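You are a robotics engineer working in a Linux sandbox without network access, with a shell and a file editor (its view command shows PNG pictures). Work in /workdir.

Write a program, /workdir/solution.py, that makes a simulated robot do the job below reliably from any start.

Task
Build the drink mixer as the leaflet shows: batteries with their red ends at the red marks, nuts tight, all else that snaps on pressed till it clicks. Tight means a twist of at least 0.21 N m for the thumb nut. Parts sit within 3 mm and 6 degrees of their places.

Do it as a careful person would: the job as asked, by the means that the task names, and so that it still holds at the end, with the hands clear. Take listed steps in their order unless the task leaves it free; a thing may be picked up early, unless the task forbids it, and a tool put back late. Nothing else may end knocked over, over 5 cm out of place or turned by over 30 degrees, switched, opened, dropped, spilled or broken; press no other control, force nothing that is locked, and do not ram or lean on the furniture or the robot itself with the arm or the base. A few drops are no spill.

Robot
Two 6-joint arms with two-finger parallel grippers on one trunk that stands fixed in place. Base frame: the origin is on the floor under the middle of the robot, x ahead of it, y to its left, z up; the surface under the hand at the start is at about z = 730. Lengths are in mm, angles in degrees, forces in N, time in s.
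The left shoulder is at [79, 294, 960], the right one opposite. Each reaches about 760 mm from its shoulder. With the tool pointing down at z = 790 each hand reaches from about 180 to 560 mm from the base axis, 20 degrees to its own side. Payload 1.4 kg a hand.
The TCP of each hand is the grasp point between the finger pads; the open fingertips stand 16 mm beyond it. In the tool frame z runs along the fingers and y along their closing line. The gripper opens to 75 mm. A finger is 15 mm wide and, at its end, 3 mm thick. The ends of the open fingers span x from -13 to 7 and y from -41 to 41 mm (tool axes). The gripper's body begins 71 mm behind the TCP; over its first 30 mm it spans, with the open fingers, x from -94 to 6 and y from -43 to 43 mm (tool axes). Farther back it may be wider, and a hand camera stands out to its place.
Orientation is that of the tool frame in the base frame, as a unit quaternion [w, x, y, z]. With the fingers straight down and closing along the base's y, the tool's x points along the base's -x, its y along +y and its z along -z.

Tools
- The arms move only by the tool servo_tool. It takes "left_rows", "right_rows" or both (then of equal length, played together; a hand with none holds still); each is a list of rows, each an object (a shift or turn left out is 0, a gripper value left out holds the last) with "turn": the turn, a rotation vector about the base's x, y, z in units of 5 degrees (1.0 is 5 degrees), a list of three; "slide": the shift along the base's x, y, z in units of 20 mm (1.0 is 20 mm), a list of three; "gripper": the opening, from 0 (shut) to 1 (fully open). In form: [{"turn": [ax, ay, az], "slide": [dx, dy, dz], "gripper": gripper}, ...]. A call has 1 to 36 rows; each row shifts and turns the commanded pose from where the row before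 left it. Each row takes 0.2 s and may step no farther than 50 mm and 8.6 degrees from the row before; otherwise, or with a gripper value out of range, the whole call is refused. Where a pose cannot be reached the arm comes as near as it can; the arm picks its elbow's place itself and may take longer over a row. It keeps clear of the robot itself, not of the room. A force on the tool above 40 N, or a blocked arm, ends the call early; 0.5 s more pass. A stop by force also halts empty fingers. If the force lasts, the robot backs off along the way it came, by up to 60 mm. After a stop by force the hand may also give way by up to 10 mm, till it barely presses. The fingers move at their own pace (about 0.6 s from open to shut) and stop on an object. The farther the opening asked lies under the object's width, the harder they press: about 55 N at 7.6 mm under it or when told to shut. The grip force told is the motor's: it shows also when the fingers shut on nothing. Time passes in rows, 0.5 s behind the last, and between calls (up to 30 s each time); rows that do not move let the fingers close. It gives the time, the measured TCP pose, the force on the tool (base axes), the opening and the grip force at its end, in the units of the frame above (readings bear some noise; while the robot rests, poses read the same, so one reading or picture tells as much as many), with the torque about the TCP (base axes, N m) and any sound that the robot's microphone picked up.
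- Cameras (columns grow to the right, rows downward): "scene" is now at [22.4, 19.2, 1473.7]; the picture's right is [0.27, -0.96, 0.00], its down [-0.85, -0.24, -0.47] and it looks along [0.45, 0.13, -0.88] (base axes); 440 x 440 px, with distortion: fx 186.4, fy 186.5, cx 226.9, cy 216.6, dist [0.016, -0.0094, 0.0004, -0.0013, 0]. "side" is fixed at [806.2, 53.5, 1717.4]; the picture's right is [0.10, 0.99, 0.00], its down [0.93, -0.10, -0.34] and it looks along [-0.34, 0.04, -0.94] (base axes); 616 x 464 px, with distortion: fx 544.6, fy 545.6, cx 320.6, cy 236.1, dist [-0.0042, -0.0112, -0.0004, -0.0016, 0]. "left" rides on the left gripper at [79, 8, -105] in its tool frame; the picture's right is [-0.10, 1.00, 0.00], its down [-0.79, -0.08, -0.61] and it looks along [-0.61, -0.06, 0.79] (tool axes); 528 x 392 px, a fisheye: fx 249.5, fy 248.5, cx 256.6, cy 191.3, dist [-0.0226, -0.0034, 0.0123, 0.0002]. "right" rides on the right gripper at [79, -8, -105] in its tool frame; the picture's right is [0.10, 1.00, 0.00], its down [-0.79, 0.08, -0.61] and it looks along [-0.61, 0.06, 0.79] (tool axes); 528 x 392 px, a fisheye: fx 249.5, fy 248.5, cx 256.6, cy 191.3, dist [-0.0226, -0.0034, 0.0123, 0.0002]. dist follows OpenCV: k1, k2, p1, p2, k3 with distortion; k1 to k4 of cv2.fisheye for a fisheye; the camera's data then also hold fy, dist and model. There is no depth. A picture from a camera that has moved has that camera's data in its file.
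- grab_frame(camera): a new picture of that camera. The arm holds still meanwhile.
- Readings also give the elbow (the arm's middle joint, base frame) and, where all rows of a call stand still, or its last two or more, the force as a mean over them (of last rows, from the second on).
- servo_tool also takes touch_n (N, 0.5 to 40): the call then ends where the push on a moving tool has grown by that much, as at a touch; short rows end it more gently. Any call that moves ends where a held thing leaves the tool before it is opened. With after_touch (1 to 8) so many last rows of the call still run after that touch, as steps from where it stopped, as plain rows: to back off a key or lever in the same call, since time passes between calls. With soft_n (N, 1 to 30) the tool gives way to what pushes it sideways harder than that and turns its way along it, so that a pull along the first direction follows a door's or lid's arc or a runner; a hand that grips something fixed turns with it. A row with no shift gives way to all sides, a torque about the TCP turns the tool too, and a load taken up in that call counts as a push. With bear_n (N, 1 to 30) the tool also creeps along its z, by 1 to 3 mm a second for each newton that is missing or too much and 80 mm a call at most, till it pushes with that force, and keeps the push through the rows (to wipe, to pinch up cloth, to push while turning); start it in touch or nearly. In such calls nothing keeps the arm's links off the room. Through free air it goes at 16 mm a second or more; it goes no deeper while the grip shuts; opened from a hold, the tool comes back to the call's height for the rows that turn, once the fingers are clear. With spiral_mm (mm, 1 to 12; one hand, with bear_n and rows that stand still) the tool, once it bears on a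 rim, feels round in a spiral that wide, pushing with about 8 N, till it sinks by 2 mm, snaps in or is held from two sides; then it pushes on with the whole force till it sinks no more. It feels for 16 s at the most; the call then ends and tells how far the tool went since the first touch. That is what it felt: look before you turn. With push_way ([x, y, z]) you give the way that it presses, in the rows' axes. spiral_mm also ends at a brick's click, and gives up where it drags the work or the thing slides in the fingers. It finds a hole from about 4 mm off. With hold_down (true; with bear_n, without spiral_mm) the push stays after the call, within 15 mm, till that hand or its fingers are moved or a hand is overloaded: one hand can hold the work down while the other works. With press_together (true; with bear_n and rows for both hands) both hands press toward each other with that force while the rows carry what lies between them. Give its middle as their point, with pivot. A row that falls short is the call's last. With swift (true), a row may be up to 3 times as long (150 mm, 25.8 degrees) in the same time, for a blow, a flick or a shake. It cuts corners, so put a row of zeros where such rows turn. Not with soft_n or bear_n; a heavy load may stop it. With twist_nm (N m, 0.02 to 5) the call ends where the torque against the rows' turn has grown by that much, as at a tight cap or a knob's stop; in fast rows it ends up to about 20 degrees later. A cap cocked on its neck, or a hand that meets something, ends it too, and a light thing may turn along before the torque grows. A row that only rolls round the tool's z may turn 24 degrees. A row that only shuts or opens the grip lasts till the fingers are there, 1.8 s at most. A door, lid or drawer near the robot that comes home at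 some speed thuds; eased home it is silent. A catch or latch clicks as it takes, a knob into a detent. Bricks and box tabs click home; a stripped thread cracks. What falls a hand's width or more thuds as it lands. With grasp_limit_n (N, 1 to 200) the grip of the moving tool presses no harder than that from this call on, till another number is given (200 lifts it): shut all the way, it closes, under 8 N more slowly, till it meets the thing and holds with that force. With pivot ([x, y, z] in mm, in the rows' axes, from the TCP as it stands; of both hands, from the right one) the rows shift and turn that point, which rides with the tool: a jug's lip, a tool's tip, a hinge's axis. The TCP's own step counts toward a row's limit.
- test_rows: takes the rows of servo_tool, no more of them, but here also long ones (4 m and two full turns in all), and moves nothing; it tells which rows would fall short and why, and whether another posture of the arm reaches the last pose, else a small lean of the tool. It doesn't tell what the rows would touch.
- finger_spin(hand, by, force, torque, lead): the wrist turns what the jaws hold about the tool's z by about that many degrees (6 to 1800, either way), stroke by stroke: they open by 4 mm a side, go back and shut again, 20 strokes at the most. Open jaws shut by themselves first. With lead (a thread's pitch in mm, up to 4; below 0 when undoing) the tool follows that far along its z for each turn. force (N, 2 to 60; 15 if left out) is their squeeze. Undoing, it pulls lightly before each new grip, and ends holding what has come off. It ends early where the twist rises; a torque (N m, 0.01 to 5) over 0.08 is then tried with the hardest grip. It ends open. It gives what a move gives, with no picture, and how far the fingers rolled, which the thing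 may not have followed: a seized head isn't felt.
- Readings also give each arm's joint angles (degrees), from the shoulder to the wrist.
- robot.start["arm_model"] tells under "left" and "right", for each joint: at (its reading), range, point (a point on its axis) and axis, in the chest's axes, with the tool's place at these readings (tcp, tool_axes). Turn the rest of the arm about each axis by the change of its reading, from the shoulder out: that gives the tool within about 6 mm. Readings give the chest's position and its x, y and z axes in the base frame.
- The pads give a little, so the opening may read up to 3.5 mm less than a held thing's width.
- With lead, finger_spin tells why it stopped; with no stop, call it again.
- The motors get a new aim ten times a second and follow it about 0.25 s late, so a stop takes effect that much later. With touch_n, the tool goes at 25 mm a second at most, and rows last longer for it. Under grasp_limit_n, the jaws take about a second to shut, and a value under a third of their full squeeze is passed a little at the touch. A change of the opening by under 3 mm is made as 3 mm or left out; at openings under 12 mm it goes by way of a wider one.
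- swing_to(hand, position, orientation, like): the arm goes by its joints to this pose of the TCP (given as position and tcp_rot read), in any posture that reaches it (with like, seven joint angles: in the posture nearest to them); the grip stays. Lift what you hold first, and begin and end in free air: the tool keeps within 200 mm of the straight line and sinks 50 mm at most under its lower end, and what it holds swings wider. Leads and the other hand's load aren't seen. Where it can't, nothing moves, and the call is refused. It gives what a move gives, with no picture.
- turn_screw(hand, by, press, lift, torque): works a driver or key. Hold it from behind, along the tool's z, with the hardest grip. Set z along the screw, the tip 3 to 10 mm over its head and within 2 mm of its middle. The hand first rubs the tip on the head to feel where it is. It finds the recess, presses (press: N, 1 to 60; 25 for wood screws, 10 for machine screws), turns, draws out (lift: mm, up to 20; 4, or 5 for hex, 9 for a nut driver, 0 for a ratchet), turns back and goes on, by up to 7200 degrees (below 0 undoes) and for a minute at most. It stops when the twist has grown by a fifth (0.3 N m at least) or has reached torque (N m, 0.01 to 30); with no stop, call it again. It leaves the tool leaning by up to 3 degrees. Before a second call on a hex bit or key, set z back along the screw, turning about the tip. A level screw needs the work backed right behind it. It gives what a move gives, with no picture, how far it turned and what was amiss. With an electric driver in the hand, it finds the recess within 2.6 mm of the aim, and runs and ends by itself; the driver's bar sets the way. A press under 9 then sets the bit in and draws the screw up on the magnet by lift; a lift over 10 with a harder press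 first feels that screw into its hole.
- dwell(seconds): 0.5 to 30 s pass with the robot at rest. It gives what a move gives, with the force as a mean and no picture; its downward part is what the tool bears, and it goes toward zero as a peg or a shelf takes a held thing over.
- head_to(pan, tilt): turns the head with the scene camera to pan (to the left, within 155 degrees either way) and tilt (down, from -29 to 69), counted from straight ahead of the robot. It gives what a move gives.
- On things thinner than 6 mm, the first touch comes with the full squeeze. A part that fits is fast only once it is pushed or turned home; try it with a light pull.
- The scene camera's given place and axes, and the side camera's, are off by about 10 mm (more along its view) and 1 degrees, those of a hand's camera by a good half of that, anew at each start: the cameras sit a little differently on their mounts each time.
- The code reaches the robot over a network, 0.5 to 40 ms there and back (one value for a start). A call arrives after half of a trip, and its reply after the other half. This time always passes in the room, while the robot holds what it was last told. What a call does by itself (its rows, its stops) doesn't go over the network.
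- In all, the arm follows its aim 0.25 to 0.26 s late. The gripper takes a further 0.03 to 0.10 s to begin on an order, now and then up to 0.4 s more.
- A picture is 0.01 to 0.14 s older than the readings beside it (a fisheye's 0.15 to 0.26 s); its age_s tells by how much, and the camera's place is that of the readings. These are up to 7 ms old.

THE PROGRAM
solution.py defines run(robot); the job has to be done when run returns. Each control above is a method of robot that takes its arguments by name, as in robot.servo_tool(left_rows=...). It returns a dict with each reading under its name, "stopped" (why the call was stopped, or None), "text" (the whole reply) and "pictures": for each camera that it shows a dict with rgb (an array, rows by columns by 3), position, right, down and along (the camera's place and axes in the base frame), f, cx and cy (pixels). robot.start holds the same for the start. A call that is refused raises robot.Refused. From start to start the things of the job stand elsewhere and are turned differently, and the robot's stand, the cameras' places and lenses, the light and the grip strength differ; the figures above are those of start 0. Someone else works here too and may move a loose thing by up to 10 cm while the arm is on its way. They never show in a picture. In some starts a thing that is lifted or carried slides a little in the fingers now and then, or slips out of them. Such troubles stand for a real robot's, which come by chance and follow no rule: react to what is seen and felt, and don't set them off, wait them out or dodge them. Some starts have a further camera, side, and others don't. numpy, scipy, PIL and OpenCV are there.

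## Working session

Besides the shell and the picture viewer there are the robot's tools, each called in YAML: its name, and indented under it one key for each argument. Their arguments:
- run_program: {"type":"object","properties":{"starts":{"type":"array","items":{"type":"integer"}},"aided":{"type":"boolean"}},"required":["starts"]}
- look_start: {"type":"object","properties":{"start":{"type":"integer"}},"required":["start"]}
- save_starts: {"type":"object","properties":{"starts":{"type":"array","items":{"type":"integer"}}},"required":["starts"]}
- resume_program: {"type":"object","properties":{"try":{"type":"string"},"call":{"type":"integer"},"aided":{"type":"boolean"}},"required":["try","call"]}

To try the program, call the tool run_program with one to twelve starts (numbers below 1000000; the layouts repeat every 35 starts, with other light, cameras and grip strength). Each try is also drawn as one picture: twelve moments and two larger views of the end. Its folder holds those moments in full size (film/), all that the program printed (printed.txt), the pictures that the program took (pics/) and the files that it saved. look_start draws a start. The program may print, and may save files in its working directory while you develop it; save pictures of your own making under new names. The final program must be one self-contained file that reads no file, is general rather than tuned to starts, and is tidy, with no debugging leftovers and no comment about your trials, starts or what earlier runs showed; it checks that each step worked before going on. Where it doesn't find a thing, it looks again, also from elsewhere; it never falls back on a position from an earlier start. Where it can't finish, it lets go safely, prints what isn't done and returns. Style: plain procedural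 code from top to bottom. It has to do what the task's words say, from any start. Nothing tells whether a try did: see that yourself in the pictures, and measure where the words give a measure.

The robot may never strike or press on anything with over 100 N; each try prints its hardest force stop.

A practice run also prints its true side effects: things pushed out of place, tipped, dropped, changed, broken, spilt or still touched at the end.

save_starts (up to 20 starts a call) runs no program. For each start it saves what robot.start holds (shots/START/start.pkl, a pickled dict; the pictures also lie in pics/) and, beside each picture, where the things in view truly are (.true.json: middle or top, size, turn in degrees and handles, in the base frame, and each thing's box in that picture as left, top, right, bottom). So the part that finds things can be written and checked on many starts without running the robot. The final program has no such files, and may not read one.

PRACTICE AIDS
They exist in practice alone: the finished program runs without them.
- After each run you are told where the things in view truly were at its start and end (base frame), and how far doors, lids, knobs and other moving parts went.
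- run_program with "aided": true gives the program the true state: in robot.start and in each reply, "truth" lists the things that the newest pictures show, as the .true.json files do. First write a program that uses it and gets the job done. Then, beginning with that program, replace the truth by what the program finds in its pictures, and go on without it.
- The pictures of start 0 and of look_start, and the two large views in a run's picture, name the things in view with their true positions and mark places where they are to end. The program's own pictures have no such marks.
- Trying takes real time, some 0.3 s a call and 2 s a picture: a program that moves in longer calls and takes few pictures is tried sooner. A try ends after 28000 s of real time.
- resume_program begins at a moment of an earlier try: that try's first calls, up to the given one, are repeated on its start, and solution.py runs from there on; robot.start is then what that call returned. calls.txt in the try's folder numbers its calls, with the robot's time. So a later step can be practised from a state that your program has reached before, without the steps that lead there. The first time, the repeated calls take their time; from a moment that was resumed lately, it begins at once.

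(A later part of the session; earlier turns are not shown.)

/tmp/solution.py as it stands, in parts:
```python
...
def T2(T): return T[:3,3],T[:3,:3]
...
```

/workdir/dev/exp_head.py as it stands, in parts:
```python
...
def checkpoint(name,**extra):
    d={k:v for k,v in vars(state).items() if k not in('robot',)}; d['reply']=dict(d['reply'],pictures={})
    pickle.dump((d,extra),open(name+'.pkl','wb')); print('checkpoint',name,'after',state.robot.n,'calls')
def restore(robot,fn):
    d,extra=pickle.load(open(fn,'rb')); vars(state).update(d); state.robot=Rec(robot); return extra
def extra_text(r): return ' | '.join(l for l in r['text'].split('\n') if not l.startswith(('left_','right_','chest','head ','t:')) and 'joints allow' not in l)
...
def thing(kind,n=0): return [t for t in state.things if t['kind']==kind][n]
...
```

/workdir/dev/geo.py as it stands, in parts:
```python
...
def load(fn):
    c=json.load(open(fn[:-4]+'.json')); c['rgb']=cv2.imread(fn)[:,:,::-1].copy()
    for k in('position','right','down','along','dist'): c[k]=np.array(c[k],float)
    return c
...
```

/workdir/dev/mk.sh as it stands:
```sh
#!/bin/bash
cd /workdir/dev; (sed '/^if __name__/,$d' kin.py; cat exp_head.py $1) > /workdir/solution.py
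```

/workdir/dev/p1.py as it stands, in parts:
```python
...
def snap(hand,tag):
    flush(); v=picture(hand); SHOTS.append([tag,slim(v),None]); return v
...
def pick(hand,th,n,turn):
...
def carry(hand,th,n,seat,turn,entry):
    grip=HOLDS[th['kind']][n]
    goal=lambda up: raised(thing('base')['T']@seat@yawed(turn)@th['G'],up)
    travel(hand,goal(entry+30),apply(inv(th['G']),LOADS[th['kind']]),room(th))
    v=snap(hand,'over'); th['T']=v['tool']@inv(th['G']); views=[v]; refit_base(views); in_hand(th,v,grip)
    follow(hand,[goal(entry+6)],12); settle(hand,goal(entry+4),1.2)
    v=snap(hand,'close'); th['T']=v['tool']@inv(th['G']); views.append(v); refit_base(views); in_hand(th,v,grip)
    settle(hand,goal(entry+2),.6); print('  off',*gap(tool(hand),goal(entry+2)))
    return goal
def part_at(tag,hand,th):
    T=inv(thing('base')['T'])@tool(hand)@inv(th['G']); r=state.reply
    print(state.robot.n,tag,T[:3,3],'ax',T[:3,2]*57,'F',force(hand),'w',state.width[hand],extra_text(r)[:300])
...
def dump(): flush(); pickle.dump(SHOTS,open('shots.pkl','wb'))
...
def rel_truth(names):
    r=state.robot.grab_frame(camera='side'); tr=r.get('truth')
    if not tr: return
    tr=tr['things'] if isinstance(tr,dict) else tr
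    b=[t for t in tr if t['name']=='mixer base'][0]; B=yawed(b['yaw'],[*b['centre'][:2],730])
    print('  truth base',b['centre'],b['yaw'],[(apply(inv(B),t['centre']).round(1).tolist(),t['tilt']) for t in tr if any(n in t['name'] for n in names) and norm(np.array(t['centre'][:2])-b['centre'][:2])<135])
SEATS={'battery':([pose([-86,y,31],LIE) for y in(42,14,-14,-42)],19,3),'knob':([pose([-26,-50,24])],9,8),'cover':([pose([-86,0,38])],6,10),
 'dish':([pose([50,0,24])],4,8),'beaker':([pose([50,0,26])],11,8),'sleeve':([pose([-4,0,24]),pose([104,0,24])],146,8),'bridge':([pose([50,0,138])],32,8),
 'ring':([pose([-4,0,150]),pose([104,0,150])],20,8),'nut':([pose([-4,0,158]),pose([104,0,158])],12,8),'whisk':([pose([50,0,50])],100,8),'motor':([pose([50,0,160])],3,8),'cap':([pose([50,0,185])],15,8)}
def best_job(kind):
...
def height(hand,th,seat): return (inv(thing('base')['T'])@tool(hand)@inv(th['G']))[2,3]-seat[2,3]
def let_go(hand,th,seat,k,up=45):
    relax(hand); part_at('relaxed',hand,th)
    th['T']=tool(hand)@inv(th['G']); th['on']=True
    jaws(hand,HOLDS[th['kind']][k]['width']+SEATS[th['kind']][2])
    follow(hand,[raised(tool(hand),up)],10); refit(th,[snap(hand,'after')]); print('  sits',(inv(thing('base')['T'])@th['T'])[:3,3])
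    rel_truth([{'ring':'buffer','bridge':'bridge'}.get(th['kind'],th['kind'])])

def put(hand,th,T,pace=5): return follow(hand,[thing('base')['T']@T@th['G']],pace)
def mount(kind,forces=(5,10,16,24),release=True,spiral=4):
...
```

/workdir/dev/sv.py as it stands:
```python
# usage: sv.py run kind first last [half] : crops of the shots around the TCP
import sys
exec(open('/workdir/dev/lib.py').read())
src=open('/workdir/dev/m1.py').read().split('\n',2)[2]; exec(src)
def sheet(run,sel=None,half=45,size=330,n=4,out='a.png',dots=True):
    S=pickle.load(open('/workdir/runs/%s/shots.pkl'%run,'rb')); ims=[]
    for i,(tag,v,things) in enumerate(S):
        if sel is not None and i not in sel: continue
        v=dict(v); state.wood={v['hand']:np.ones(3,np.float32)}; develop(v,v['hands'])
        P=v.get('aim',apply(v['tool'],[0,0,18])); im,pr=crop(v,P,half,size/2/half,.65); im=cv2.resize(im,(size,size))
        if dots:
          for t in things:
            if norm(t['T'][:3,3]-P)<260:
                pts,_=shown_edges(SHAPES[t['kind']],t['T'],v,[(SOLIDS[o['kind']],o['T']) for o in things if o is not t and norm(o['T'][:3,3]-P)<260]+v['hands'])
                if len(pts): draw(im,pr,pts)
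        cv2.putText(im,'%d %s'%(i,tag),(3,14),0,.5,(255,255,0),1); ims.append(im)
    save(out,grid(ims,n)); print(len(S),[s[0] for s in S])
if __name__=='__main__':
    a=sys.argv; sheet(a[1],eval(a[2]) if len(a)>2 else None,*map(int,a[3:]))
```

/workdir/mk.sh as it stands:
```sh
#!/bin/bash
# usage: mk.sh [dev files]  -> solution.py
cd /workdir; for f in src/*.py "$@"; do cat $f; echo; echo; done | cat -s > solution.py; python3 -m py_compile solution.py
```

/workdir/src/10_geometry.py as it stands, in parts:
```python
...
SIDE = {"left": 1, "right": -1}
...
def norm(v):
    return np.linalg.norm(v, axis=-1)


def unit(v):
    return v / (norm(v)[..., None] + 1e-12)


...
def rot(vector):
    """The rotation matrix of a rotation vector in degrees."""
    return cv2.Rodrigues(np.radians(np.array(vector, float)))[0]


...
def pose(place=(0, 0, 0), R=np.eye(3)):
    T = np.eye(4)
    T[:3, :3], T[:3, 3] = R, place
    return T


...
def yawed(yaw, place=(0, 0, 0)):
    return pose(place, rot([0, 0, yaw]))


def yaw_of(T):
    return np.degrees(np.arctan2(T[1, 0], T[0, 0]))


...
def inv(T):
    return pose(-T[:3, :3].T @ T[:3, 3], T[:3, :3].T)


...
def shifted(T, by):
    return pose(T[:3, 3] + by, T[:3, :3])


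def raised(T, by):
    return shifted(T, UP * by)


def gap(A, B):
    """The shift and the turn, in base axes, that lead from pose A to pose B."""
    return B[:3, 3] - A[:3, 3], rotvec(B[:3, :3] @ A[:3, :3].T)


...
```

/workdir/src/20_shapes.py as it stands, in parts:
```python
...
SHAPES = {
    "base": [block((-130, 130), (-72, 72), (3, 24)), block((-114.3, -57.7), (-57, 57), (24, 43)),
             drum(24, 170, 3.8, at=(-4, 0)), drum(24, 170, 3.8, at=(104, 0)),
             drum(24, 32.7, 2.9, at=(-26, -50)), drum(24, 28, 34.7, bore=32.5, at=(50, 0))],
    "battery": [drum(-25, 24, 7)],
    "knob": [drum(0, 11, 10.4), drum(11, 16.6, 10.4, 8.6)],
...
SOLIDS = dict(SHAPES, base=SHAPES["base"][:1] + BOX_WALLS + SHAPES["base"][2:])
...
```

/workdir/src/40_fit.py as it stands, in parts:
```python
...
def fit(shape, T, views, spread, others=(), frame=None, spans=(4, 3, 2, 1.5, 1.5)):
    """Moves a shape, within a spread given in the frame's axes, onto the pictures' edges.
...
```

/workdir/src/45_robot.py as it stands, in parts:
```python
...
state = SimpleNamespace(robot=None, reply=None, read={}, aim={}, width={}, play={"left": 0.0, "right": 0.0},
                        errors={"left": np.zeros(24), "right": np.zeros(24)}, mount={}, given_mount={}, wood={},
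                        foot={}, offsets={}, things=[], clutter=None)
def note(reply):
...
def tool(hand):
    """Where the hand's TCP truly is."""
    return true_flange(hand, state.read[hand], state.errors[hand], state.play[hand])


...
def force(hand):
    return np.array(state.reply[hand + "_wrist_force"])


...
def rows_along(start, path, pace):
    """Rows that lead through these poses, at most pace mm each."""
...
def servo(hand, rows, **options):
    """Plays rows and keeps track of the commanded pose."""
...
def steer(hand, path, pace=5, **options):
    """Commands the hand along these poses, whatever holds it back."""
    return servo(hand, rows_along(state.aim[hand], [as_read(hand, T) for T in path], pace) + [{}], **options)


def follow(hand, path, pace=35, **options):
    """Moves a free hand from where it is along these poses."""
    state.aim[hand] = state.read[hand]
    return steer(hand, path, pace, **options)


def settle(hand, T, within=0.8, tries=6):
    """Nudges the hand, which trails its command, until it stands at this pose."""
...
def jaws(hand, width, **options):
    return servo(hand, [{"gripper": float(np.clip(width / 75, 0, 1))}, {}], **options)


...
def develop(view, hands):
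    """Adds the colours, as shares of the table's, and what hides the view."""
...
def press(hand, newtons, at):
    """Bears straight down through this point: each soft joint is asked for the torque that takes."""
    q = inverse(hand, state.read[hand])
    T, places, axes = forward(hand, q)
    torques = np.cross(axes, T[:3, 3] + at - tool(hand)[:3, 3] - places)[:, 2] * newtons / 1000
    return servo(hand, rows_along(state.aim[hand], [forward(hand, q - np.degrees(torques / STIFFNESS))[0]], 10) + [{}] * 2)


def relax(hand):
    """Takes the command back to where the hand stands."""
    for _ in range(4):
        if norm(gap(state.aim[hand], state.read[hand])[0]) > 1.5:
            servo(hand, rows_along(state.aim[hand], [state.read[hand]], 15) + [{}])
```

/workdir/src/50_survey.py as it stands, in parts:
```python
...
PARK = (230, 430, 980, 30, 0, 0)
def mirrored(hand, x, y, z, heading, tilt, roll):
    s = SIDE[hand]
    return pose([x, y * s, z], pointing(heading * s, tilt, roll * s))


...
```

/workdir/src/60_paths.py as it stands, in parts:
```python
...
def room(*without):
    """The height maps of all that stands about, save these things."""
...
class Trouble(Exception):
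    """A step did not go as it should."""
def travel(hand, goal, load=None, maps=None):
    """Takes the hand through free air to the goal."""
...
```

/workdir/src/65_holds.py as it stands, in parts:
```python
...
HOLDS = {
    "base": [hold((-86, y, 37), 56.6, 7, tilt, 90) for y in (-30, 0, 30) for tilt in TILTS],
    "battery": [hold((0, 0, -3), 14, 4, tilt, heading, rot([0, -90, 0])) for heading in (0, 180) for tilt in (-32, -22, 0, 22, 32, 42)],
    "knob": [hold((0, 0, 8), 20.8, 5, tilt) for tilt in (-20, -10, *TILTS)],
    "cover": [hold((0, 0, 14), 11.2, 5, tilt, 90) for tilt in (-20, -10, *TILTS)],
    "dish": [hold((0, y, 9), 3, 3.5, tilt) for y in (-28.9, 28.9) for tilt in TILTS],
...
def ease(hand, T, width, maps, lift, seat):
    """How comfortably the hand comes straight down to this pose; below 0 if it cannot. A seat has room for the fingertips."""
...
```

View /workdir/v/a.png

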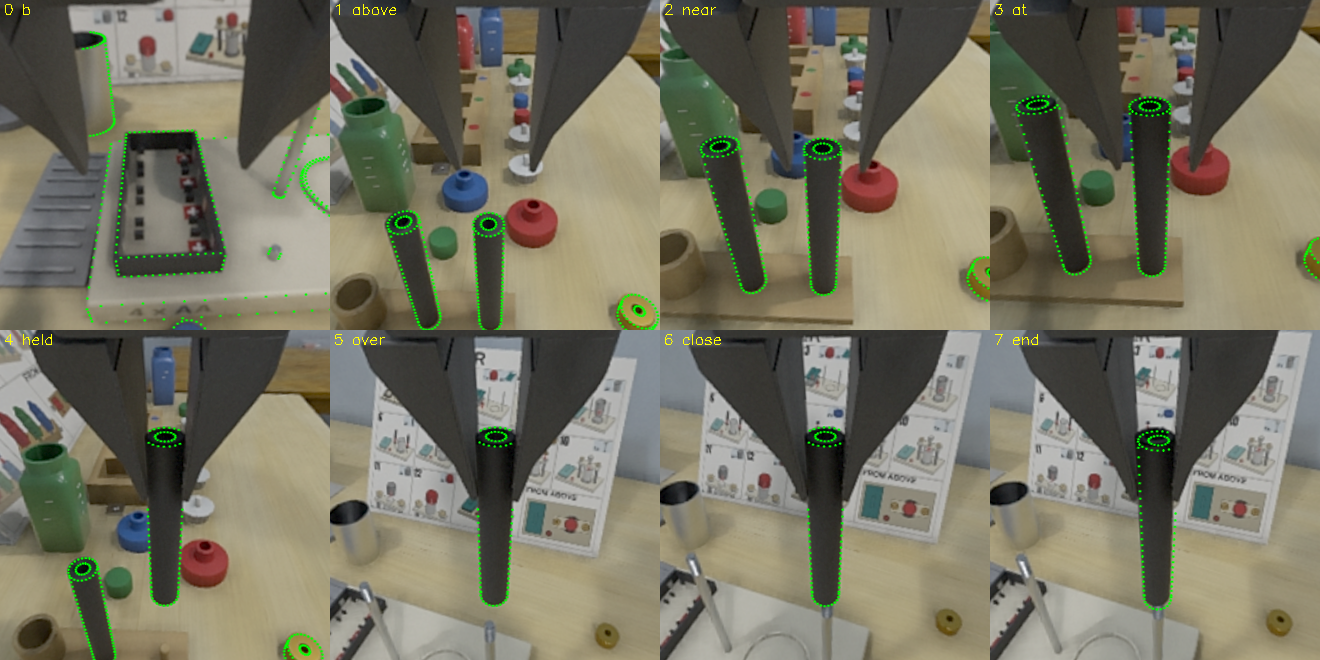

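```bash
cd /workdir && python3 - <<'E'
p='/workdir/dev/p1.py'; s=open(p).read()
s=s[:s.index('def put(hand')]
s+='''
PECKS=[(0,0),(2.5,0),(-2.5,0),(1.2,2.2),(-1.2,-2.2),(1.2,-2.2),(-1.2,2.2),(0,0),(4.5,0),(-4.5,0)]
def in_base(hand,th): return inv(thing('base')['T'])@tool(hand)@inv(th['G'])
def peck(hand,th,seat,goal,entry):
    R=rot([0,0,yaw_of(tool(hand))])
    for off in PECKS:
        P=lambda up: shifted(goal(up),R@[*off,0])
        settle(hand,P(entry+5),.8); steer(hand,[P(max(entry-10,-3))],2.5); part_at('peck',hand,th)
        if height(hand,th,seat)<entry-3.5: return True
        steer(hand,[P(entry+8)],5)
    return False
def mount(kind,forces=(5,10,16,24),release=True):
    th,seat,hand,k,t1,t2=best_job(kind); entry=SEATS[kind][1]
    if state.last not in (None,hand): travel(state.last,mirrored(state.last,*PARK))
    state.last=hand
    pick(hand,th,k,t1); goal=carry(hand,th,k,seat,t2,entry+3)
    if entry>8:
        if not peck(hand,th,seat,goal,entry): raise Trouble('peck')
    else: steer(hand,[goal(0)],2.5); part_at('down',hand,th)
    h=height(hand,th,seat); off=(tool(hand)[:3,3]-goal(0)[:3,3])*[1,1,0]
    for up in list(np.arange(h-25,8,-30))+[-2]:
        steer(hand,[shifted(goal(up),off)],6); part_at('down%d'%up,hand,th)
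        if height(hand,th,seat)>up+9: break
    snap(hand,'down')
    for f in forces:
        press(hand,f,(tool(hand)@inv(th['G']))[:3,3]); part_at('press%d'%f,hand,th)
        if 'heard' in state.reply['text'] or state.reply['stopped']: break
    if release: let_go(hand,th,seat,k,max(45,entry-80))
    return hand,th,seat,k,goal
'''
s=s.replace("settle(hand,goal(entry+2),.6); print('  off',*gap(tool(hand),goal(entry+2)))","pass").replace("VERB=1","VERB=0")
open(p,'w').write(s)
E
cat > dev/e6.py <<'E'
def run(robot):
    restore(robot,'/workdir/runs/016_start2/dragged.pkl'); note(robot.start); state.last=None
    thing('ring',1)['T'][:2,3]=[348,-44]
    try:
        for kind in ('dish','sleeve','sleeve','bridge','ring','ring'): mount(kind,(4,8,14)); checkpoint(kind)
    finally: dump()
E
./mk.sh dev/exp_head.py dev/p1.py dev/e6.py
```

```text
(no output)
```

resume_program:
  try: "016_start2"
  call: 76
  aided: true

```text
start 2: the program crashed; ended at 440 s after 261 calls; force stops 0; side effects: none; picture: runs/017_start2/film.png
truly, at the start (base frame, mm): mixer base middle [496.0, -7.0, 815.0], turned -86.0 degrees; drip dish middle [569.0, 269.0, 736.0], turned 79.0 degrees; steel beaker middle [557.0, 173.0, 775.0], turned -90.0 degrees; motor bridge middle [263.0, -169.0, 736.0], turned -170.0 degrees; post sleeve middle [425.0, -347.0, 795.0], turned -90.0 degrees; buffer ring middle [336.0, 77.0, 734.0], turned 124.0 degrees; post sleeve middle [475.0, -347.0, 795.0], turned -90.0 degrees; buffer ring middle [382.0, -53.0, 734.0], turned 85.0 degrees; whisk middle [394.0, -194.0, 786.0], turned -14.0 degrees; mixer battery middle [247.0, 225.0, 737.0], turned -126.0 degrees; mixer battery middle [214.0, 32.0, 737.0], turned 16.0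 degrees; mixer battery middle [271.0, -33.0, 737.0], turned 19.0 degrees; mixer battery middle [297.0, 139.0, 737.0], turned -133.0 degrees; thumb nut middle [309.0, -357.0, 737.0], turned -34.0 degrees; thumb nut middle [558.0, -204.0, 737.0], turned -5.0 degrees; battery cover middle [424.0, 290.0, 740.0], turned -93.0 degrees
truly, at the end (base frame, mm): mixer base middle [428.0, 4.0, 815.0], turned -87.0 degrees; drip dish middle [441.0, -57.0, 764.0], turned 117.0 degrees; steel beaker middle [557.0, 173.0, 775.0], turned -90.0 degrees; motor bridge middle [430.0, -46.0, 874.0], turned 94.0 degrees; post sleeve middle [434.0, -100.0, 811.0], turned 20.0 degrees; buffer ring middle [427.0, 8.0, 884.0], turned 115.0 degrees; post sleeve middle [427.0, 8.0, 811.0], turned -90.0 degrees; buffer ring middle [349.0, -54.0, 734.0], turned 93.0 degrees; whisk middle [394.0, -194.0, 786.0], turned -14.0 degrees; mixer battery middle [247.0, 225.0, 737.0], turned -126.0 degrees; mixer battery middle [214.0, 32.0, 737.0], turned 16.0 degrees; mixer battery middle [271.0, -33.0, 737.0], turned 19.0 degrees; mixer battery middle [297.0, 139.0, 737.0], turned -133.0 degrees; thumb nut middle [309.0, -357.0, 737.0], turned -34.0 degrees; thumb nut middle [558.0, -204.0, 737.0], turned -5.0 degrees; battery cover middle [424.0, 290.0, 740.0], turned -93.0 degrees
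8.7]
  truth base [428.0, 4.0, 815.0] -87.0 [([50.0, -0.6, 144.0], 0)]
checkpoint bridge after 170 calls
JOB ring (array([ -4.,   0., 150.]), ('left', 3, 0, 75), 'tilt', 28, 33)
  off [0.  0.2 0.9] [-0.1  0.1  0. ]
187 shut [325.2  86.2 748.7] F [-0.3 -0.9  0.4] w 20.8 g 51.5 
188 lifted [323.1  87.6 790.4] F [ 0.   0.5 -1.2] w 20.8 g 50.6 
  in hand [0.  0.3 0.2] [-0.1 -1.1 -0. ] m 0.40
  base [ 1.2  0.3 -1.7] [ 0.  -0.5 -0.3] m 0.44
  in hand [-0.  -0.  -0.1] [0.  0.2 0. ] m 0.48
  base [0.5 0.1 0.1] [ 0.2 -0.2  0. ] m 0.44
  in hand [ 0.1  0.  -0.1] [0.1 0.2 0. ] m 0.53
202 peck [ -3.9   0.3 171. ] ax [-0.3 -0.5 57. ] F [ 0.5 -0.3  5. ] w 20.8 
210 peck [ -3.8  -1.2 166.9] ax [-0.4 -0.6 57. ] F [-0.6 -1.   0.2] w 20.8 
218 peck [ -0.2   6.7 172.2] ax [-1.  -0.8 57. ] F [ 0.9 -1.6  5.1] w 20.8 
225 peck [  1.1   2.  172.4] ax [-0.9 -1.  57. ] F [ 0.4 -0.7  3.4] w 20.8 
233 peck [ -3.3   5.1 172.4] ax [-1.3 -1.4 57. ] F [-0.6 -0.9  6. ] w 20.8 
239 peck [ -5.9  -0.5 167.2] ax [-0.4 -0.3 57. ] F [0.3 0.3 0.5] w 20.8 
247 peck [  0.8   2.9 172.3] ax [-0.9 -1.  57. ] F [-0.3 -0.4  3.4] w 20.8 
250 peck [ -4.5  -0.6 163.8] ax [-0.2  0.2 57. ] F [ 0.4 -0.4  0.2] w 20.8 
251 down-2 [ -4.5  -0.5 152.6] ax [-0.2  0.2 57. ] F [-1.3  0.8  1.2] w 20.8 
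253 press4 [ -4.8  -1.9 152.1] ax [-0.4  0.4 57. ] F [0.3 0.6 3.4] w 20.8 
254 press8 [ -4.7  -2.3 151. ] ax [-0.7  0.3 57. ] F [ 1.  -0.5  7.2] w 20.8 
255 press14 [ -5.8  -4.2 148.7] ax [-0.6  0.6 57. ] F [ 0.1 -0.1 12.5] w 20.8 
257 relaxed [ -4.6  -2.6 153.3] ax [-1.1  0.4 57. ] F [-2.2  2.5  0.5] w 20.8 
  sits [ -4.3  -3.3 153.3]
  truth base [428.0, 4.0, 815.0] -87.0 [([-4.0, -0.8, 154.0], 0), ([53.8, -81.9, 4.0], 0)]
checkpoint ring after 261 calls
JOB ring None
Traceback (most recent call last):
  File "solution.py", line 980, in run
    for kind in ('dish','sleeve','sleeve','bridge','ring','ring'): mount(kind,(4,8,14)); checkpoint(kind)
                                                                   ~~~~~^^^^^^^^^^^^^^^
  File "solution.py", line 958, in mount
    th,seat,hand,k,t1,t2=best_job(kind); entry=SEATS[kind][1]
                         ~~~~~~~~^^^^^^
  File "solution.py", line 938, in best_job
    return best[1:]
           ~~~~^^^^
TypeError: 'NoneType' object is not subscriptable
```

```bash
cd /workdir && grep -v '  fit\|  off\|lifted' runs/017_start2/printed.txt | cut -c1-170 | head -70
```

```text
JOB dish (array([50.,  0., 24.]), ('left', 6, 285, 45), 'tilt', 48, 42)
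18 shut [529.5 286.4 749.5] F [0.2 0.  0.1] w 2.0 g 51.4 
  in hand [ 0.3 -0.2  0.7] [-1.4 -1.8  0.1] m 0.37
  base [ 1.3  1.5 -1.3] [ 0.3 -0.1  0.4] m 0.36
  in hand [-0.2  0.1 -0. ] [ 0.5 -0.5  0.1] m 0.45
  base [-1.5  1.9  1.3] [-0.3  0.2 -0.1] m 0.39
  in hand [0.  0.1 0.3] [ 0.6  0.2 -0. ] m 0.40
26 down [56.2  1.7 29.3] ax [-1.1 -0.9 57. ] F [-0.1 -0.4  0.4] w 2.0 
27 down-2 [59.3  4.8 29.2] ax [-1.2 -1.1 57. ] F [-0.8  0.3  0.9] w 2.0 
29 press4 [59.7  3.8 28. ] ax [-1.7 -1.2 57. ] F [ 0.1 -0.8  4.4] w 2.0 
30 press8 [60.   2.1 25.8] ax [-2.1 -0.4 57. ] F [-0.6  0.6  8.9] w 2.0 
31 press14 [59.2 -0.7 22.2] ax [-2.5  0.6 56.9] F [-1.7  1.4 13.8] w 2.0 
34 relaxed [64.   7.4 30.2] ax [-4.7 -1.8 56.8] F [ 0.3 -0.5  0.3] w 2.0 
  sits [61.8  6.2 30.7]
  truth base [428.0, 4.0, 815.0] -87.0 [([62.6, 9.7, 34.0], 6)]
checkpoint dish after 38 calls
JOB sleeve (array([104.,   0.,  24.]), ('right', 11, 270, 105), 'tilt', 20, 43)
55 shut [ 433.3 -332.   838.9] F [-0.4  0.5 -0.9] w 16.5 g 50.8 
  in hand [ 1.1 -1.9  0.9] [-0.8 -0.7  0. ] m 0.59
  base [ 0.8 -3.  -0.7] [-0.1 -0.1 -0.3] m 0.58
  in hand [-0.  -0.1  0.1] [ 0. -0. -0.] m 0.64
  base [0.5 0.1 0.3] [ 0.  -0.1  0. ] m 0.57
  in hand [-0.1 -0.2  0. ] [-0.1 -0.  -0. ] m 0.64
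67 peck [102.6   2.2 172.4] ax [ 0.6 -1.3 57. ] F [0.2 0.3 5.7] w 16.4 
75 peck [104.6  -1.5 159.3] ax [ 0. -0. 57.] F [ 0.9  1.  -0.1] w 16.4 
76 down110 [104.6  -1.3 132.5] ax [ 0.   0.1 57. ] F [1.7 0.5 0.3] w 16.4 
77 down80 [104.6  -0.5 106.6] ax [ 0.2 -0.  57. ] F [-0.4 -0.2  0.6] w 16.4 
78 down50 [104.7  -0.4  77.2] ax [ 0.2 -0.  57. ] F [-0.2  0.9  1.7] w 16.4 
79 down20 [105.   -0.2  46.1] ax [ 0.2 -0.2 57. ] F [-0.4  0.5  1. ] w 16.4 
80 down-2 [104.4   0.2  26.3] ax [ 0.3 -0.4 57. ] F [-3.  -1.2  3.5] w 16.4 
82 press4 [105.   -0.3  26. ] ax [ 0.3 -0.4 57. ] F [0.7 1.9 4.7] w 16.4 
83 press8 [105.1  -0.8  25.5] ax [ 0.2 -0.2 57. ] F [-0.4  0.3  8.5] w 16.4 
84 press14 [105.2  -2.   24.9] ax [ 0.2 -0.  57. ] F [-0.2  1.7 14.9] w 16.4 
86 relaxed [104.    0.3  26.5] ax [ 0.6 -0.3 57. ] F [-1.5  0.7  0.3] w 16.4 
  sits [103.7   0.8  26.7]
  truth base [428.0, 4.0, 815.0] -87.0 [([104.2, 0.5, 81.0], 0)]
checkpoint sleeve after 90 calls
JOB sleeve (array([-4.,  0., 24.]), ('right', 12, 60, 135), 'tilt', 28, 42)
100 shut [ 479.2 -337.8  837.5] F [-0.3  0.2  0.4] w 16.4 g 51.6 
  in hand [ 0.2 -1.4 -0. ] [-0.6 -0.   0. ] m 0.61
  base [-1.  -0.8  0.2] [ 0.1  0.2 -0.1] m 0.65
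  in hand [ 0. -0.  0.] [ 0.  -0.1  0. ] m 0.63
  base [-0.6  0.1  0.2] [-0.1  0.1 -0.1] m 0.59
  in hand [-0.2 -0.2  0.1] [-0.1  0.1  0. ] m 0.59
117 peck [ -4.3  -1.5 160.2] ax [-0.1  0.  57. ] F [ 0.6  0.4 -0.8] w 16.4 
118 down111 [ -4.2  -0.7 135.1] ax [-0.2 -0.1 57. ] F [6.9 5.  2.2] w 16.4 
119 down81 [ -4.5  -0.4 106.6] ax [ 0.2 -0.5 57. ] F [1.5 0.7 0.4] w 16.4 
120 down51 [-5.3  0.9 84.6] ax [ 0.6 -1.2 57. ] F [2.8 2.1 1.8] w 16.4 
122 press4 [-5.3  0.9 81.7] ax [ 0.7 -1.4 57. ] F [3.9 2.  2.4] w 16.4 
123 press8 [-3.7  0.1 67.8] ax [ 0.2 -0.9 57. ] F [ 5.1  3.4 -0.1] w 16.4 
124 press14 [-0.5 -2.4 38.2] ax [-0.8  0.2 57. ] F [4.5 2.9 1.5] w 16.4 
126 relaxed [-3.8  1.8 38.3] ax [-0.1 -0.8 57. ] F [-2.9 -2.5 -0.7] w 16.4 
  sits [-4.1  0.4 38.5]
  truth base [428.0, 4.0, 815.0] -87.0 [([104.2, 0.5, 81.0], 0), ([-4.0, -0.8, 81.0], 0)]
checkpoint sleeve after 130 calls
JOB bridge (array([ 50.,   0., 138.]), ('right', 0, 180, 0), 'tilt', -20, 43)
144 shut [ 239.  -166.2  748.6] F [1.4 0.  0.7] w 43.4 g 50.7 
  in hand [-0.2 -0.2  0.5] [-0.   0.  -0.1] m 0.71
  base [0.3 0.8 0. ] [0.1 0.1 0.6] m 0.50
  in hand [-0.1 -0.2 -0.3] [ 0.1 -0.1  0.1] m 0.65
  base [ 0.5 -0.1 -0. ] [-0.   0.1 -0.1] m 0.48
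  in hand [ 0.1  0.  -0.2] [0.  0.  0.1] m 0.68
159 peck [ 50.    0.3 165.4] ax [ 0.2 -0.5 57. ] F [ 0.6 -0.5  0. ] w 43.3 
160 down-2 [ 50.2   0.9 142.2] ax [ 0.1 -0.7 57. ] F [-0.6  0.4  0.5] w 43.3 
162 press4 [ 52.2   0.8 138.5] ax [-0.5 -0.8 57. ] F [ 0.5 -0.1  1. ] w 43.3 
163 press8 [ 52.8   0.7 137.8] ax [-0.7 -0.8 57. ] F [1.5 0.7 5.2] w 43.3 
164 press14 [ 53.6  -0.3 136.3] ax [-0.8 -0.6 57. ] F [-0.1  1.2 11. ] w 43.3 
166 relaxed [ 52.    1.3 138.8] ax [-0.  -1.2 57. ] F [1.2 1.8 0. ] w 43.3 
  sits [ 49.9  -0.6 138.7]
  truth base [428.0, 4.0, 815.0] -87.0 [([50.0, -0.6, 144.0], 0)]
```

```bash
cd /workdir && cat >> src/45_robot.py <<'E'


def lower(hand, T, most=9.0, step=2.0):
    """Lets the hand straight down to this pose, steering it on the way, till it is there or bears on something.
    Gives how far above the pose it stays."""
    for _ in range(60):
        shift, turn = gap(tool(hand), T)
        lead, twist = gap(state.read[hand], state.aim[hand])
        if shift[2] > -0.7 or lead[2] < -most:
            break
        aside = 0.7 * shift[:2] - 0.5 * lead[:2] * (norm(lead[:2]) > 6)
        down = max(step, -shift[2] / 2 - 4) if lead[2] > -6 else step
        servo(hand, rows_along(pose(), [pose([*aside, -min(down, 25)], rot(0.5 * turn * (norm(twist) < 4)))], 6) + [{}])
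    return -gap(tool(hand), T)[0][2]
E
python3 - <<'E'
p='/workdir/dev/p1.py'; s=open(p).read()
a=s.index('def peck('); b=s.index('    snap(hand,\'down\')',a)
s=s[:a]+'''def peck(hand,th,seat,goal,entry):
    R=rot([0,0,yaw_of(tool(hand))])
    for off in PECKS:
        P=lambda up: shifted(goal(up),R@[*off,0])
        settle(hand,P(entry+8),1.2); left=lower(hand,P(entry-5)); part_at('peck',hand,th)
        if left<1.5: return True
        relax(hand); steer(hand,[P(entry+9)],5)
    return False
def mount(kind,forces=(5,10,16,24),release=True,pecks=True):
    th,seat,hand,k,t1,t2=best_job(kind); entry=SEATS[kind][1]
    if state.last not in (None,hand): travel(state.last,mirrored(state.last,*PARK))
    state.last=hand
    pick(hand,th,k,t1); goal=carry(hand,th,k,seat,t2,entry+4)
    if pecks:
        if not peck(hand,th,seat,goal,entry): raise Trouble('peck')
        off=(tool(hand)[:3,3]-goal(0)[:3,3])*[1,1,0]
    else: off=0; lower(hand,goal(entry-2)); part_at('near',hand,th)
    lower(hand,shifted(goal(-3 if pecks else -20),off),step=2); part_at('down',hand,th)
'''+s[b:]
s+='''
def stroke_range(T):
    maps=room(*[t for t in state.things if t['kind']=='nut' and t.get('on')]); best=None
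    for hand in SIDE:
        for n,g in enumerate(HOLDS['nut']):
            ok=[ease(hand,T@yawed(a)@g['G'],36,maps,15,True)>=0 for a in range(0,720,15)]; run=0
            for i,o in enumerate(ok):
                run=run+1 if o else 0; sc=min(run-1,12)*15-g['tilt']+(20 if hand==state.last else 0)
                if best is None or sc>best[0]: best=(sc,hand,n,i*15,(i-min(run-1,12))*15)
    return best[1:]
'''
open(p,'w').write(s)
E
cat > dev/e6.py <<'E'
def run(robot):
    restore(robot,'/workdir/runs/017_start2/ring.pkl'); note(robot.start); state.last='left'
    SEATS['nut']=([pose([-4,0,158])],12,8); thing('ring',0)['T']=thing('base')['T']@pose([-4,0,150])
    try:
        hand,th,seat,k,goal=mount('nut',(),False,False); rel_truth(['nut']); checkpoint('nut_on',hand=hand,k=k)
        press(hand,5,(tool(hand)@inv(th['G']))[:3,3]); part_at('press',hand,th); rel_truth(['nut']); relax(hand); th['on']=True
        T=tool(hand)@inv(th['G']); T=pose(T[:3,3]); print(stroke_range(T))
        C=raised(tool(hand),-6)
        for a in range(-20,-81,-20):
            steer(hand,[T@yawed(b)@inv(T)@C for b in(a+15,a+10,a+5,a)],10); part_at('turn%d'%a,hand,th); print('   tq',state.reply[hand+'_torque']); rel_truth(['nut'])
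        relax(hand); jaws(hand,36); T[:3,3]=(tool(hand)@inv(th['G']))[:3,3]; th['T']=T; follow(hand,[raised(tool(hand),30)],10); snap(hand,'nut'); rel_truth(['nut']); checkpoint('nut_set')
        hand,n,hi,lo=stroke_range(T); G=HOLDS['nut'][n]['G']; print(hand,n,hi,lo)
        travel(hand,raised(T@yawed(hi)@G,25))
        for s in range(14):
            settle(hand,T@yawed(hi)@G,1.2); jaws(hand,0); th['G']=inv(T)@tool(hand); start=tool(hand); C=raised(start,-3)
            steer(hand,[T@yawed(-b)@inv(T)@C for b in range(0,hi-lo+1,7)],15)
            print(s,'turned',gap(start,tool(hand))[1],'lag',*gap(state.read[hand],state.aim[hand]),'tq',state.reply[hand+'_torque'],force(hand),extra_text(state.reply)[:80]); rel_truth(['nut'])
            relax(hand); jaws(hand,36); T[2,3]=(tool(hand)@inv(th['G']))[2,3]; print('   z',T[2,3]-730)
            follow(hand,[T@yawed(b)@G for b in range(lo,hi+1,7)],25)
        checkpoint('nut_14')
    finally: dump()
E
./mk.sh dev/exp_head.py dev/p1.py dev/e6.py
```

```text
(no output)
```

resume_program:
  try: "017_start2"
  call: 337
  aided: true

```text
start 2: the program crashed; ended at 496 s after 52 calls; force stops 0; side effects: none; picture: runs/018_start2/film.png
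truly, at the start (base frame, mm): mixer base middle [496.0, -7.0, 815.0], turned -86.0 degrees; drip dish middle [569.0, 269.0, 736.0], turned 79.0 degrees; steel beaker middle [557.0, 173.0, 775.0], turned -90.0 degrees; motor bridge middle [263.0, -169.0, 736.0], turned -170.0 degrees; post sleeve middle [425.0, -347.0, 795.0], turned -90.0 degrees; buffer ring middle [336.0, 77.0, 734.0], turned 124.0 degrees; post sleeve middle [475.0, -347.0, 795.0], turned -90.0 degrees; buffer ring middle [382.0, -53.0, 734.0], turned 85.0 degrees; whisk middle [394.0, -194.0, 786.0], turned -14.0 degrees; mixer battery middle [247.0, 225.0, 737.0], turned -126.0 degrees; mixer battery middle [214.0, 32.0, 737.0], turned 16.0 degrees; mixer battery middle [271.0, -33.0, 737.0], turned 19.0 degrees; mixer battery middle [297.0, 139.0, 737.0], turned -133.0 degrees; thumb nut middle [309.0, -357.0, 737.0], turned -34.0 degrees; thumb nut middle [558.0, -204.0, 737.0], turned -5.0 degrees; battery cover middle [424.0, 290.0, 740.0], turned -93.0 degrees
truly, at the end (base frame, mm): mixer base middle [428.0, 4.0, 815.0], turned -87.0 degrees; drip dish middle [429.0, -59.0, 764.0], turned 124.0 degrees; steel beaker middle [557.0, 173.0, 775.0], turned -90.0 degrees; motor bridge middle [430.0, -46.0, 874.0], turned 93.0 degrees; post sleeve middle [434.0, -100.0, 811.0], turned 20.0 degrees; buffer ring middle [427.0, 8.0, 884.0], turned 113.0 degrees; post sleeve middle [427.0, 8.0, 811.0], turned -90.0 degrees; buffer ring middle [349.0, -54.0, 734.0], turned 93.0 degrees; whisk middle [394.0, -194.0, 786.0], turned -14.0 degrees; mixer battery middle [247.0, 225.0, 737.0], turned -126.0 degrees; mixer battery middle [214.0, 32.0, 737.0], turned 16.0 degrees; mixer battery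 middle [271.0, -33.0, 737.0], turned 19.0 degrees; mixer battery middle [297.0, 139.0, 737.0], turned -133.0 degrees; thumb nut middle [309.0, -357.0, 737.0], turned -34.0 degrees; thumb nut middle [470.0, -28.0, 764.0], turned 109.0 degrees; battery cover middle [424.0, 290.0, 740.0], turned -93.0 degrees
JOB nut (array([ -4.,   0., 158.]), ('right', 2, 300, 90), 'tilt', 20, 53)
  off [1.6 1.1 2.8] [ 0.1 -0.4  0.1]
18 shut [ 557.5 -185.5  747.8] F [2.2 0.4 0.7] w 27.0 g 51.4 
19 lifted [ 554.4 -186.5  789.8] F [-0.8  0.2 -0.4] w 27.0 g 51.5 
  in hand [ 0.1 -0.6  1.1] [ 1.2  0.7 -0. ] m 0.59
  base [ 0.5 -1.2  0.9] [-0.3  0.3  0.2] m 0.47
  in hand [-0.1 -0.   0.1] [-0.1  1.   0. ] m 0.60
  base [-0.4  0.6  0.6] [ 0.1 -0.  -0.3] m 0.41
  in hand [-0.1 -0.1  0.1] [-0.1  0.2 -0. ] m 0.61
35 near [ -4.    0.4 172.7] ax [-0.  -0.2 57. ] F [-0.3  1.   2.5] w 27.0 
35 down [ -4.    0.4 172.7] ax [-0.  -0.2 57. ] F [-0.3  1.   2.5] w 27.0 
  truth base [428.0, 4.0, 815.0] -87.0 [([-3.9, 2.2, 177.0], 3)]
checkpoint nut_on after 37 calls
38 press [ -3.7   0.1 172.4] ax [-0.1 -0.1 57. ] F [-0.4 -0.8  3.8] w 27.0 
  truth base [428.0, 4.0, 815.0] -87.0 [([-3.9, 2.2, 177.0], 3)]
('left', 1, 405, 225)
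41 turn-20 [ -2.    3.2 173.1] ax [-0.7 -0.8 57. ] F [-5.1 -5.3 -0.7] w 27.0 
   tq [-0.03, -0.02, 0.02]
  truth base [428.0, 4.0, 815.0] -87.0 [([-2.8, 3.2, 177.0], 4)]
43 turn-40 [ -2.6   1.5 172.9] ax [-0.8 -0.3 57. ] F [-2.8 -1.5 -1.5] w 27.0 
   tq [0.0, 0.01, 0.01]
  truth base [428.0, 4.0, 815.0] -87.0 [([-1.9, 2.1, 177.0], 4)]
45 turn-60 [ -2.1   1.7 173. ] ax [ 0.3 -1.7 57. ] F [2.4 1.5 2.3] w 27.0 
   tq [0.02, 0.04, 0.01]
  truth base [428.0, 4.0, 815.0] -87.0 [([-1.9, 1.1, 177.0], 4)]
47 turn-80 [ -0.3   0.7 173. ] ax [ 0.8 -2.7 56.9] F [1.5 2.5 4.3] w 27.0 right hand out of reach, approached as far as the arm can: row 2 (row 2: joint 4 at its end (1 is at the shoulder); short by 2.0 mm and 5.0 degrees)
   tq [0.01, -0.01, 0.03]
  truth base [428.0, 4.0, 815.0] -87.0 [([-1.0, 0.1, 177.0], 4)]
  truth base [428.0, 4.0, 815.0] -87.0 [([34.2, 40.3, 34.0], 12)]
checkpoint nut_set after 52 calls
left 1 405 225
Traceback (most recent call last):
  File "solution.py", line 1009, in run
    travel(hand,raised(T@yawed(hi)@G,25))
    ~~~~~~^^^^^^^^^^^^^^^^^^^^^^^^^^^^^^^
  File "solution.py", line 768, in travel
    raise Trouble("no clear way")
<run_path>.Trouble: no clear way
```

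```bash
cd /workdir && grep -v '  fit\|  off\|lifted' runs/018_start2/printed.txt | cut -c1-170 | head -45
```

```text
JOB nut (array([ -4.,   0., 158.]), ('right', 2, 300, 90), 'tilt', 20, 53)
18 shut [ 557.5 -185.5  747.8] F [2.2 0.4 0.7] w 27.0 g 51.4 
  in hand [ 0.1 -0.6  1.1] [ 1.2  0.7 -0. ] m 0.59
  base [ 0.5 -1.2  0.9] [-0.3  0.3  0.2] m 0.47
  in hand [-0.1 -0.   0.1] [-0.1  1.   0. ] m 0.60
  base [-0.4  0.6  0.6] [ 0.1 -0.  -0.3] m 0.41
  in hand [-0.1 -0.1  0.1] [-0.1  0.2 -0. ] m 0.61
35 near [ -4.    0.4 172.7] ax [-0.  -0.2 57. ] F [-0.3  1.   2.5] w 27.0 
35 down [ -4.    0.4 172.7] ax [-0.  -0.2 57. ] F [-0.3  1.   2.5] w 27.0 
  truth base [428.0, 4.0, 815.0] -87.0 [([-3.9, 2.2, 177.0], 3)]
checkpoint nut_on after 37 calls
38 press [ -3.7   0.1 172.4] ax [-0.1 -0.1 57. ] F [-0.4 -0.8  3.8] w 27.0 
  truth base [428.0, 4.0, 815.0] -87.0 [([-3.9, 2.2, 177.0], 3)]
('left', 1, 405, 225)
41 turn-20 [ -2.    3.2 173.1] ax [-0.7 -0.8 57. ] F [-5.1 -5.3 -0.7] w 27.0 
   tq [-0.03, -0.02, 0.02]
  truth base [428.0, 4.0, 815.0] -87.0 [([-2.8, 3.2, 177.0], 4)]
43 turn-40 [ -2.6   1.5 172.9] ax [-0.8 -0.3 57. ] F [-2.8 -1.5 -1.5] w 27.0 
   tq [0.0, 0.01, 0.01]
  truth base [428.0, 4.0, 815.0] -87.0 [([-1.9, 2.1, 177.0], 4)]
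45 turn-60 [ -2.1   1.7 173. ] ax [ 0.3 -1.7 57. ] F [2.4 1.5 2.3] w 27.0 
   tq [0.02, 0.04, 0.01]
  truth base [428.0, 4.0, 815.0] -87.0 [([-1.9, 1.1, 177.0], 4)]
47 turn-80 [ -0.3   0.7 173. ] ax [ 0.8 -2.7 56.9] F [1.5 2.5 4.3] w 27.0 right hand out of reach, approached as far as the arm can: row 2 (row 2: joint 4 at its end (1 i
   tq [0.01, -0.01, 0.03]
  truth base [428.0, 4.0, 815.0] -87.0 [([-1.0, 0.1, 177.0], 4)]
  truth base [428.0, 4.0, 815.0] -87.0 [([34.2, 40.3, 34.0], 12)]
checkpoint nut_set after 52 calls
left 1 405 225
Traceback (most recent call last):
  File "solution.py", line 1009, in run
    travel(hand,raised(T@yawed(hi)@G,25))
    ~~~~~~^^^^^^^^^^^^^^^^^^^^^^^^^^^^^^^
  File "solution.py", line 768, in travel
    raise Trouble("no clear way")
<run_path>.Trouble: no clear way
```

```bash
cd /workdir && cat > /tmp/b.py <<'E'
exec(open('/workdir/dev/sv.py').read().split("if __name__")[0]); exec(open('/workdir/dev/exp_head.py').read())
class R: start=None; Refused=None
restore(R,'runs/017_start2/ring.pkl')
np.set_printoptions(precision=2,suppress=True,linewidth=200)
for run in ('017_start2','018_start2'):
  S=pickle.load(open('runs/%s/shots.pkl'%run,'rb'))
  for i,(tag,v,things) in enumerate(S):
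    if tag!='at': continue
    th=min(things,key=lambda t:norm(t['T'][:2,3]-v['tool'][:2,3])); others=[(SOLIDS[o['kind']],o['T']) for o in things if o is not th]
    print(th['kind'],v['hand'],th['T'][:3,3])
    for j in (i-2,i-1,i):
        w=develop(dict(S[j][1]),S[j][1]['hands'])
        T,m=fit(SHAPES[th['kind']],th['T'],[w],[3,3,.01,.01,.01,3],others,pose(th['T'][:3,3])); T2,m2=fit(SHAPES[th['kind']],th['T'],[w],[9,9,9,.01,.01,3],others,pose(th['T'][:3,3]))
        los=unit(th['T'][:3,3]+[0,0,v['tool'][2,3]-th['T'][2,3]-10]-w['T'][:3,3]); d=gap(th['T'],T2)[0]
        print('   ',S[j][0],'planar',gap(th['T'],T)[0],'%.2f'%m,'free',d,'depth %.1f'%(d@los),'%.2f'%m2)
    w=develop(dict(S[i+1][1]),S[i+1][1]['hands']); t2=S[i+1][2][[t is th for t in things].index(True)]
    print('    in tool frame at',(inv(v['tool'])@T2)[:3,3],' held',(inv(w['tool'])@t2['T'])[:3,3],(inv(w['tool'])@fit(SHAPES[th['kind']],t2['T'],[w],[9,9,9,.1,.1,.1],[],pose(t2['T'][:3,3]))[0])[:3,3])
sheet('018_start2',None,30)
E
python3 /tmp/b.py
```

```text
dish left [559.96 287.12 730.  ]
    above planar [-0.09 -0.02 -0.  ] 0.36 free [ 0.04 -0.28 -0.33] depth 0.4 0.35
    near planar [ 0.8  -0.17  0.  ] 0.20 free [-0.15  4.46  1.48] depth -4.4 0.22
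    at planar [-0.84  1.46  0.  ] 0.24 free [-1.18  2.92  0.33] depth -3.2 0.24
    in tool frame at [ 9.94 27.08 16.82]  held [ 9.   29.18 18.09] [ 8.9  29.27 18.29]
sleeve right [ 433.13 -337.1   738.28]
    above planar [ 0.04 -0.68  0.  ] 0.69 free [ 0.03 -0.55  0.15] depth 0.2 0.69
    near planar [-0.3   1.22 -0.  ] 0.61 free [-0.28  0.91 -0.28] depth -0.5 0.61
    at planar [0.08 0.28 0.  ] 0.60 free [0.06 0.41 0.09] depth -0.4 0.60
    in tool frame at [27.8   3.16 96.79]  held [27.8   0.88 95.92] [27.8   0.88 95.83]
sleeve right [ 482.01 -334.14  738.63]
    above planar [-0.33  0.32  0.  ] 0.72 free [-0.33  0.31  0.01] depth 0.1 0.72
    near planar [-0.15 -0.36 -0.  ] 0.64 free [ 0.   -0.05 -0.26] depth 0.1 0.65
    at planar [ 0.29 -0.09  0.  ] 0.60 free [ 0.2  -0.27  0.2 ] depth -0.2 0.61
    in tool frame at [44.07 -0.18 88.61]  held [43.64 -0.8  88.75] [43.71 -0.84 88.65]
bridge right [ 266.75 -160.95  729.69]
    above planar [-0.25 -0.35  0.  ] 0.80 free [-0.36 -0.4   0.56] depth -0.7 0.81
    near planar [-0.01  0.17  0.  ] 0.72 free [-0.03  0.16  0.16] depth -0.1 0.72
    at planar [ 0.14  0.22 -0.  ] 0.65 free [ 0.16  0.22 -0.1 ] depth 0.2 0.66
    in tool frame at [-33.52  -0.67   8.13]  held [-32.71  -0.35   7.54] [-32.65  -0.37   7.44]
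ring left [329.82  86.41 731.64]
    above planar [-0.04 -0.33  0.  ] 0.72 free [-0.71 -0.32  0.87] depth -1.1 0.73
    near planar [0.22 0.3  0.  ] 0.53 free [-0.3   0.33  0.43] depth -0.5 0.53
    at planar [-0.16  0.2   0.  ] 0.25 free [-1.83  0.34  1.15] depth -2.2 0.27
    in tool frame at [ 5.19  0.14 15.18]  held [ 3.9   0.25 17.  ] [ 5.04  0.54 14.96]
nut right [ 561.88 -188.94  730.45]
    above planar [-0.22 -0.2  -0.  ] 0.62 free [-0.19 -0.25 -0.1 ] depth 0.1 0.62
    near planar [-0.04  0.24  0.  ] 0.54 free [-0.16  0.42  0.21] depth -0.5 0.54
    at planar [ 0.49 -0.26  0.  ] 0.51 free [0.06 0.32 0.45] depth -0.4 0.51
    in tool frame at [-0.56  2.92 18.09]  held [ 0.09 -0.15 17.2 ] [ 0.4  -0.24 16.67]
8 ['above', 'near', 'at', 'held', 'over', 'close', 'down', 'nut']
```

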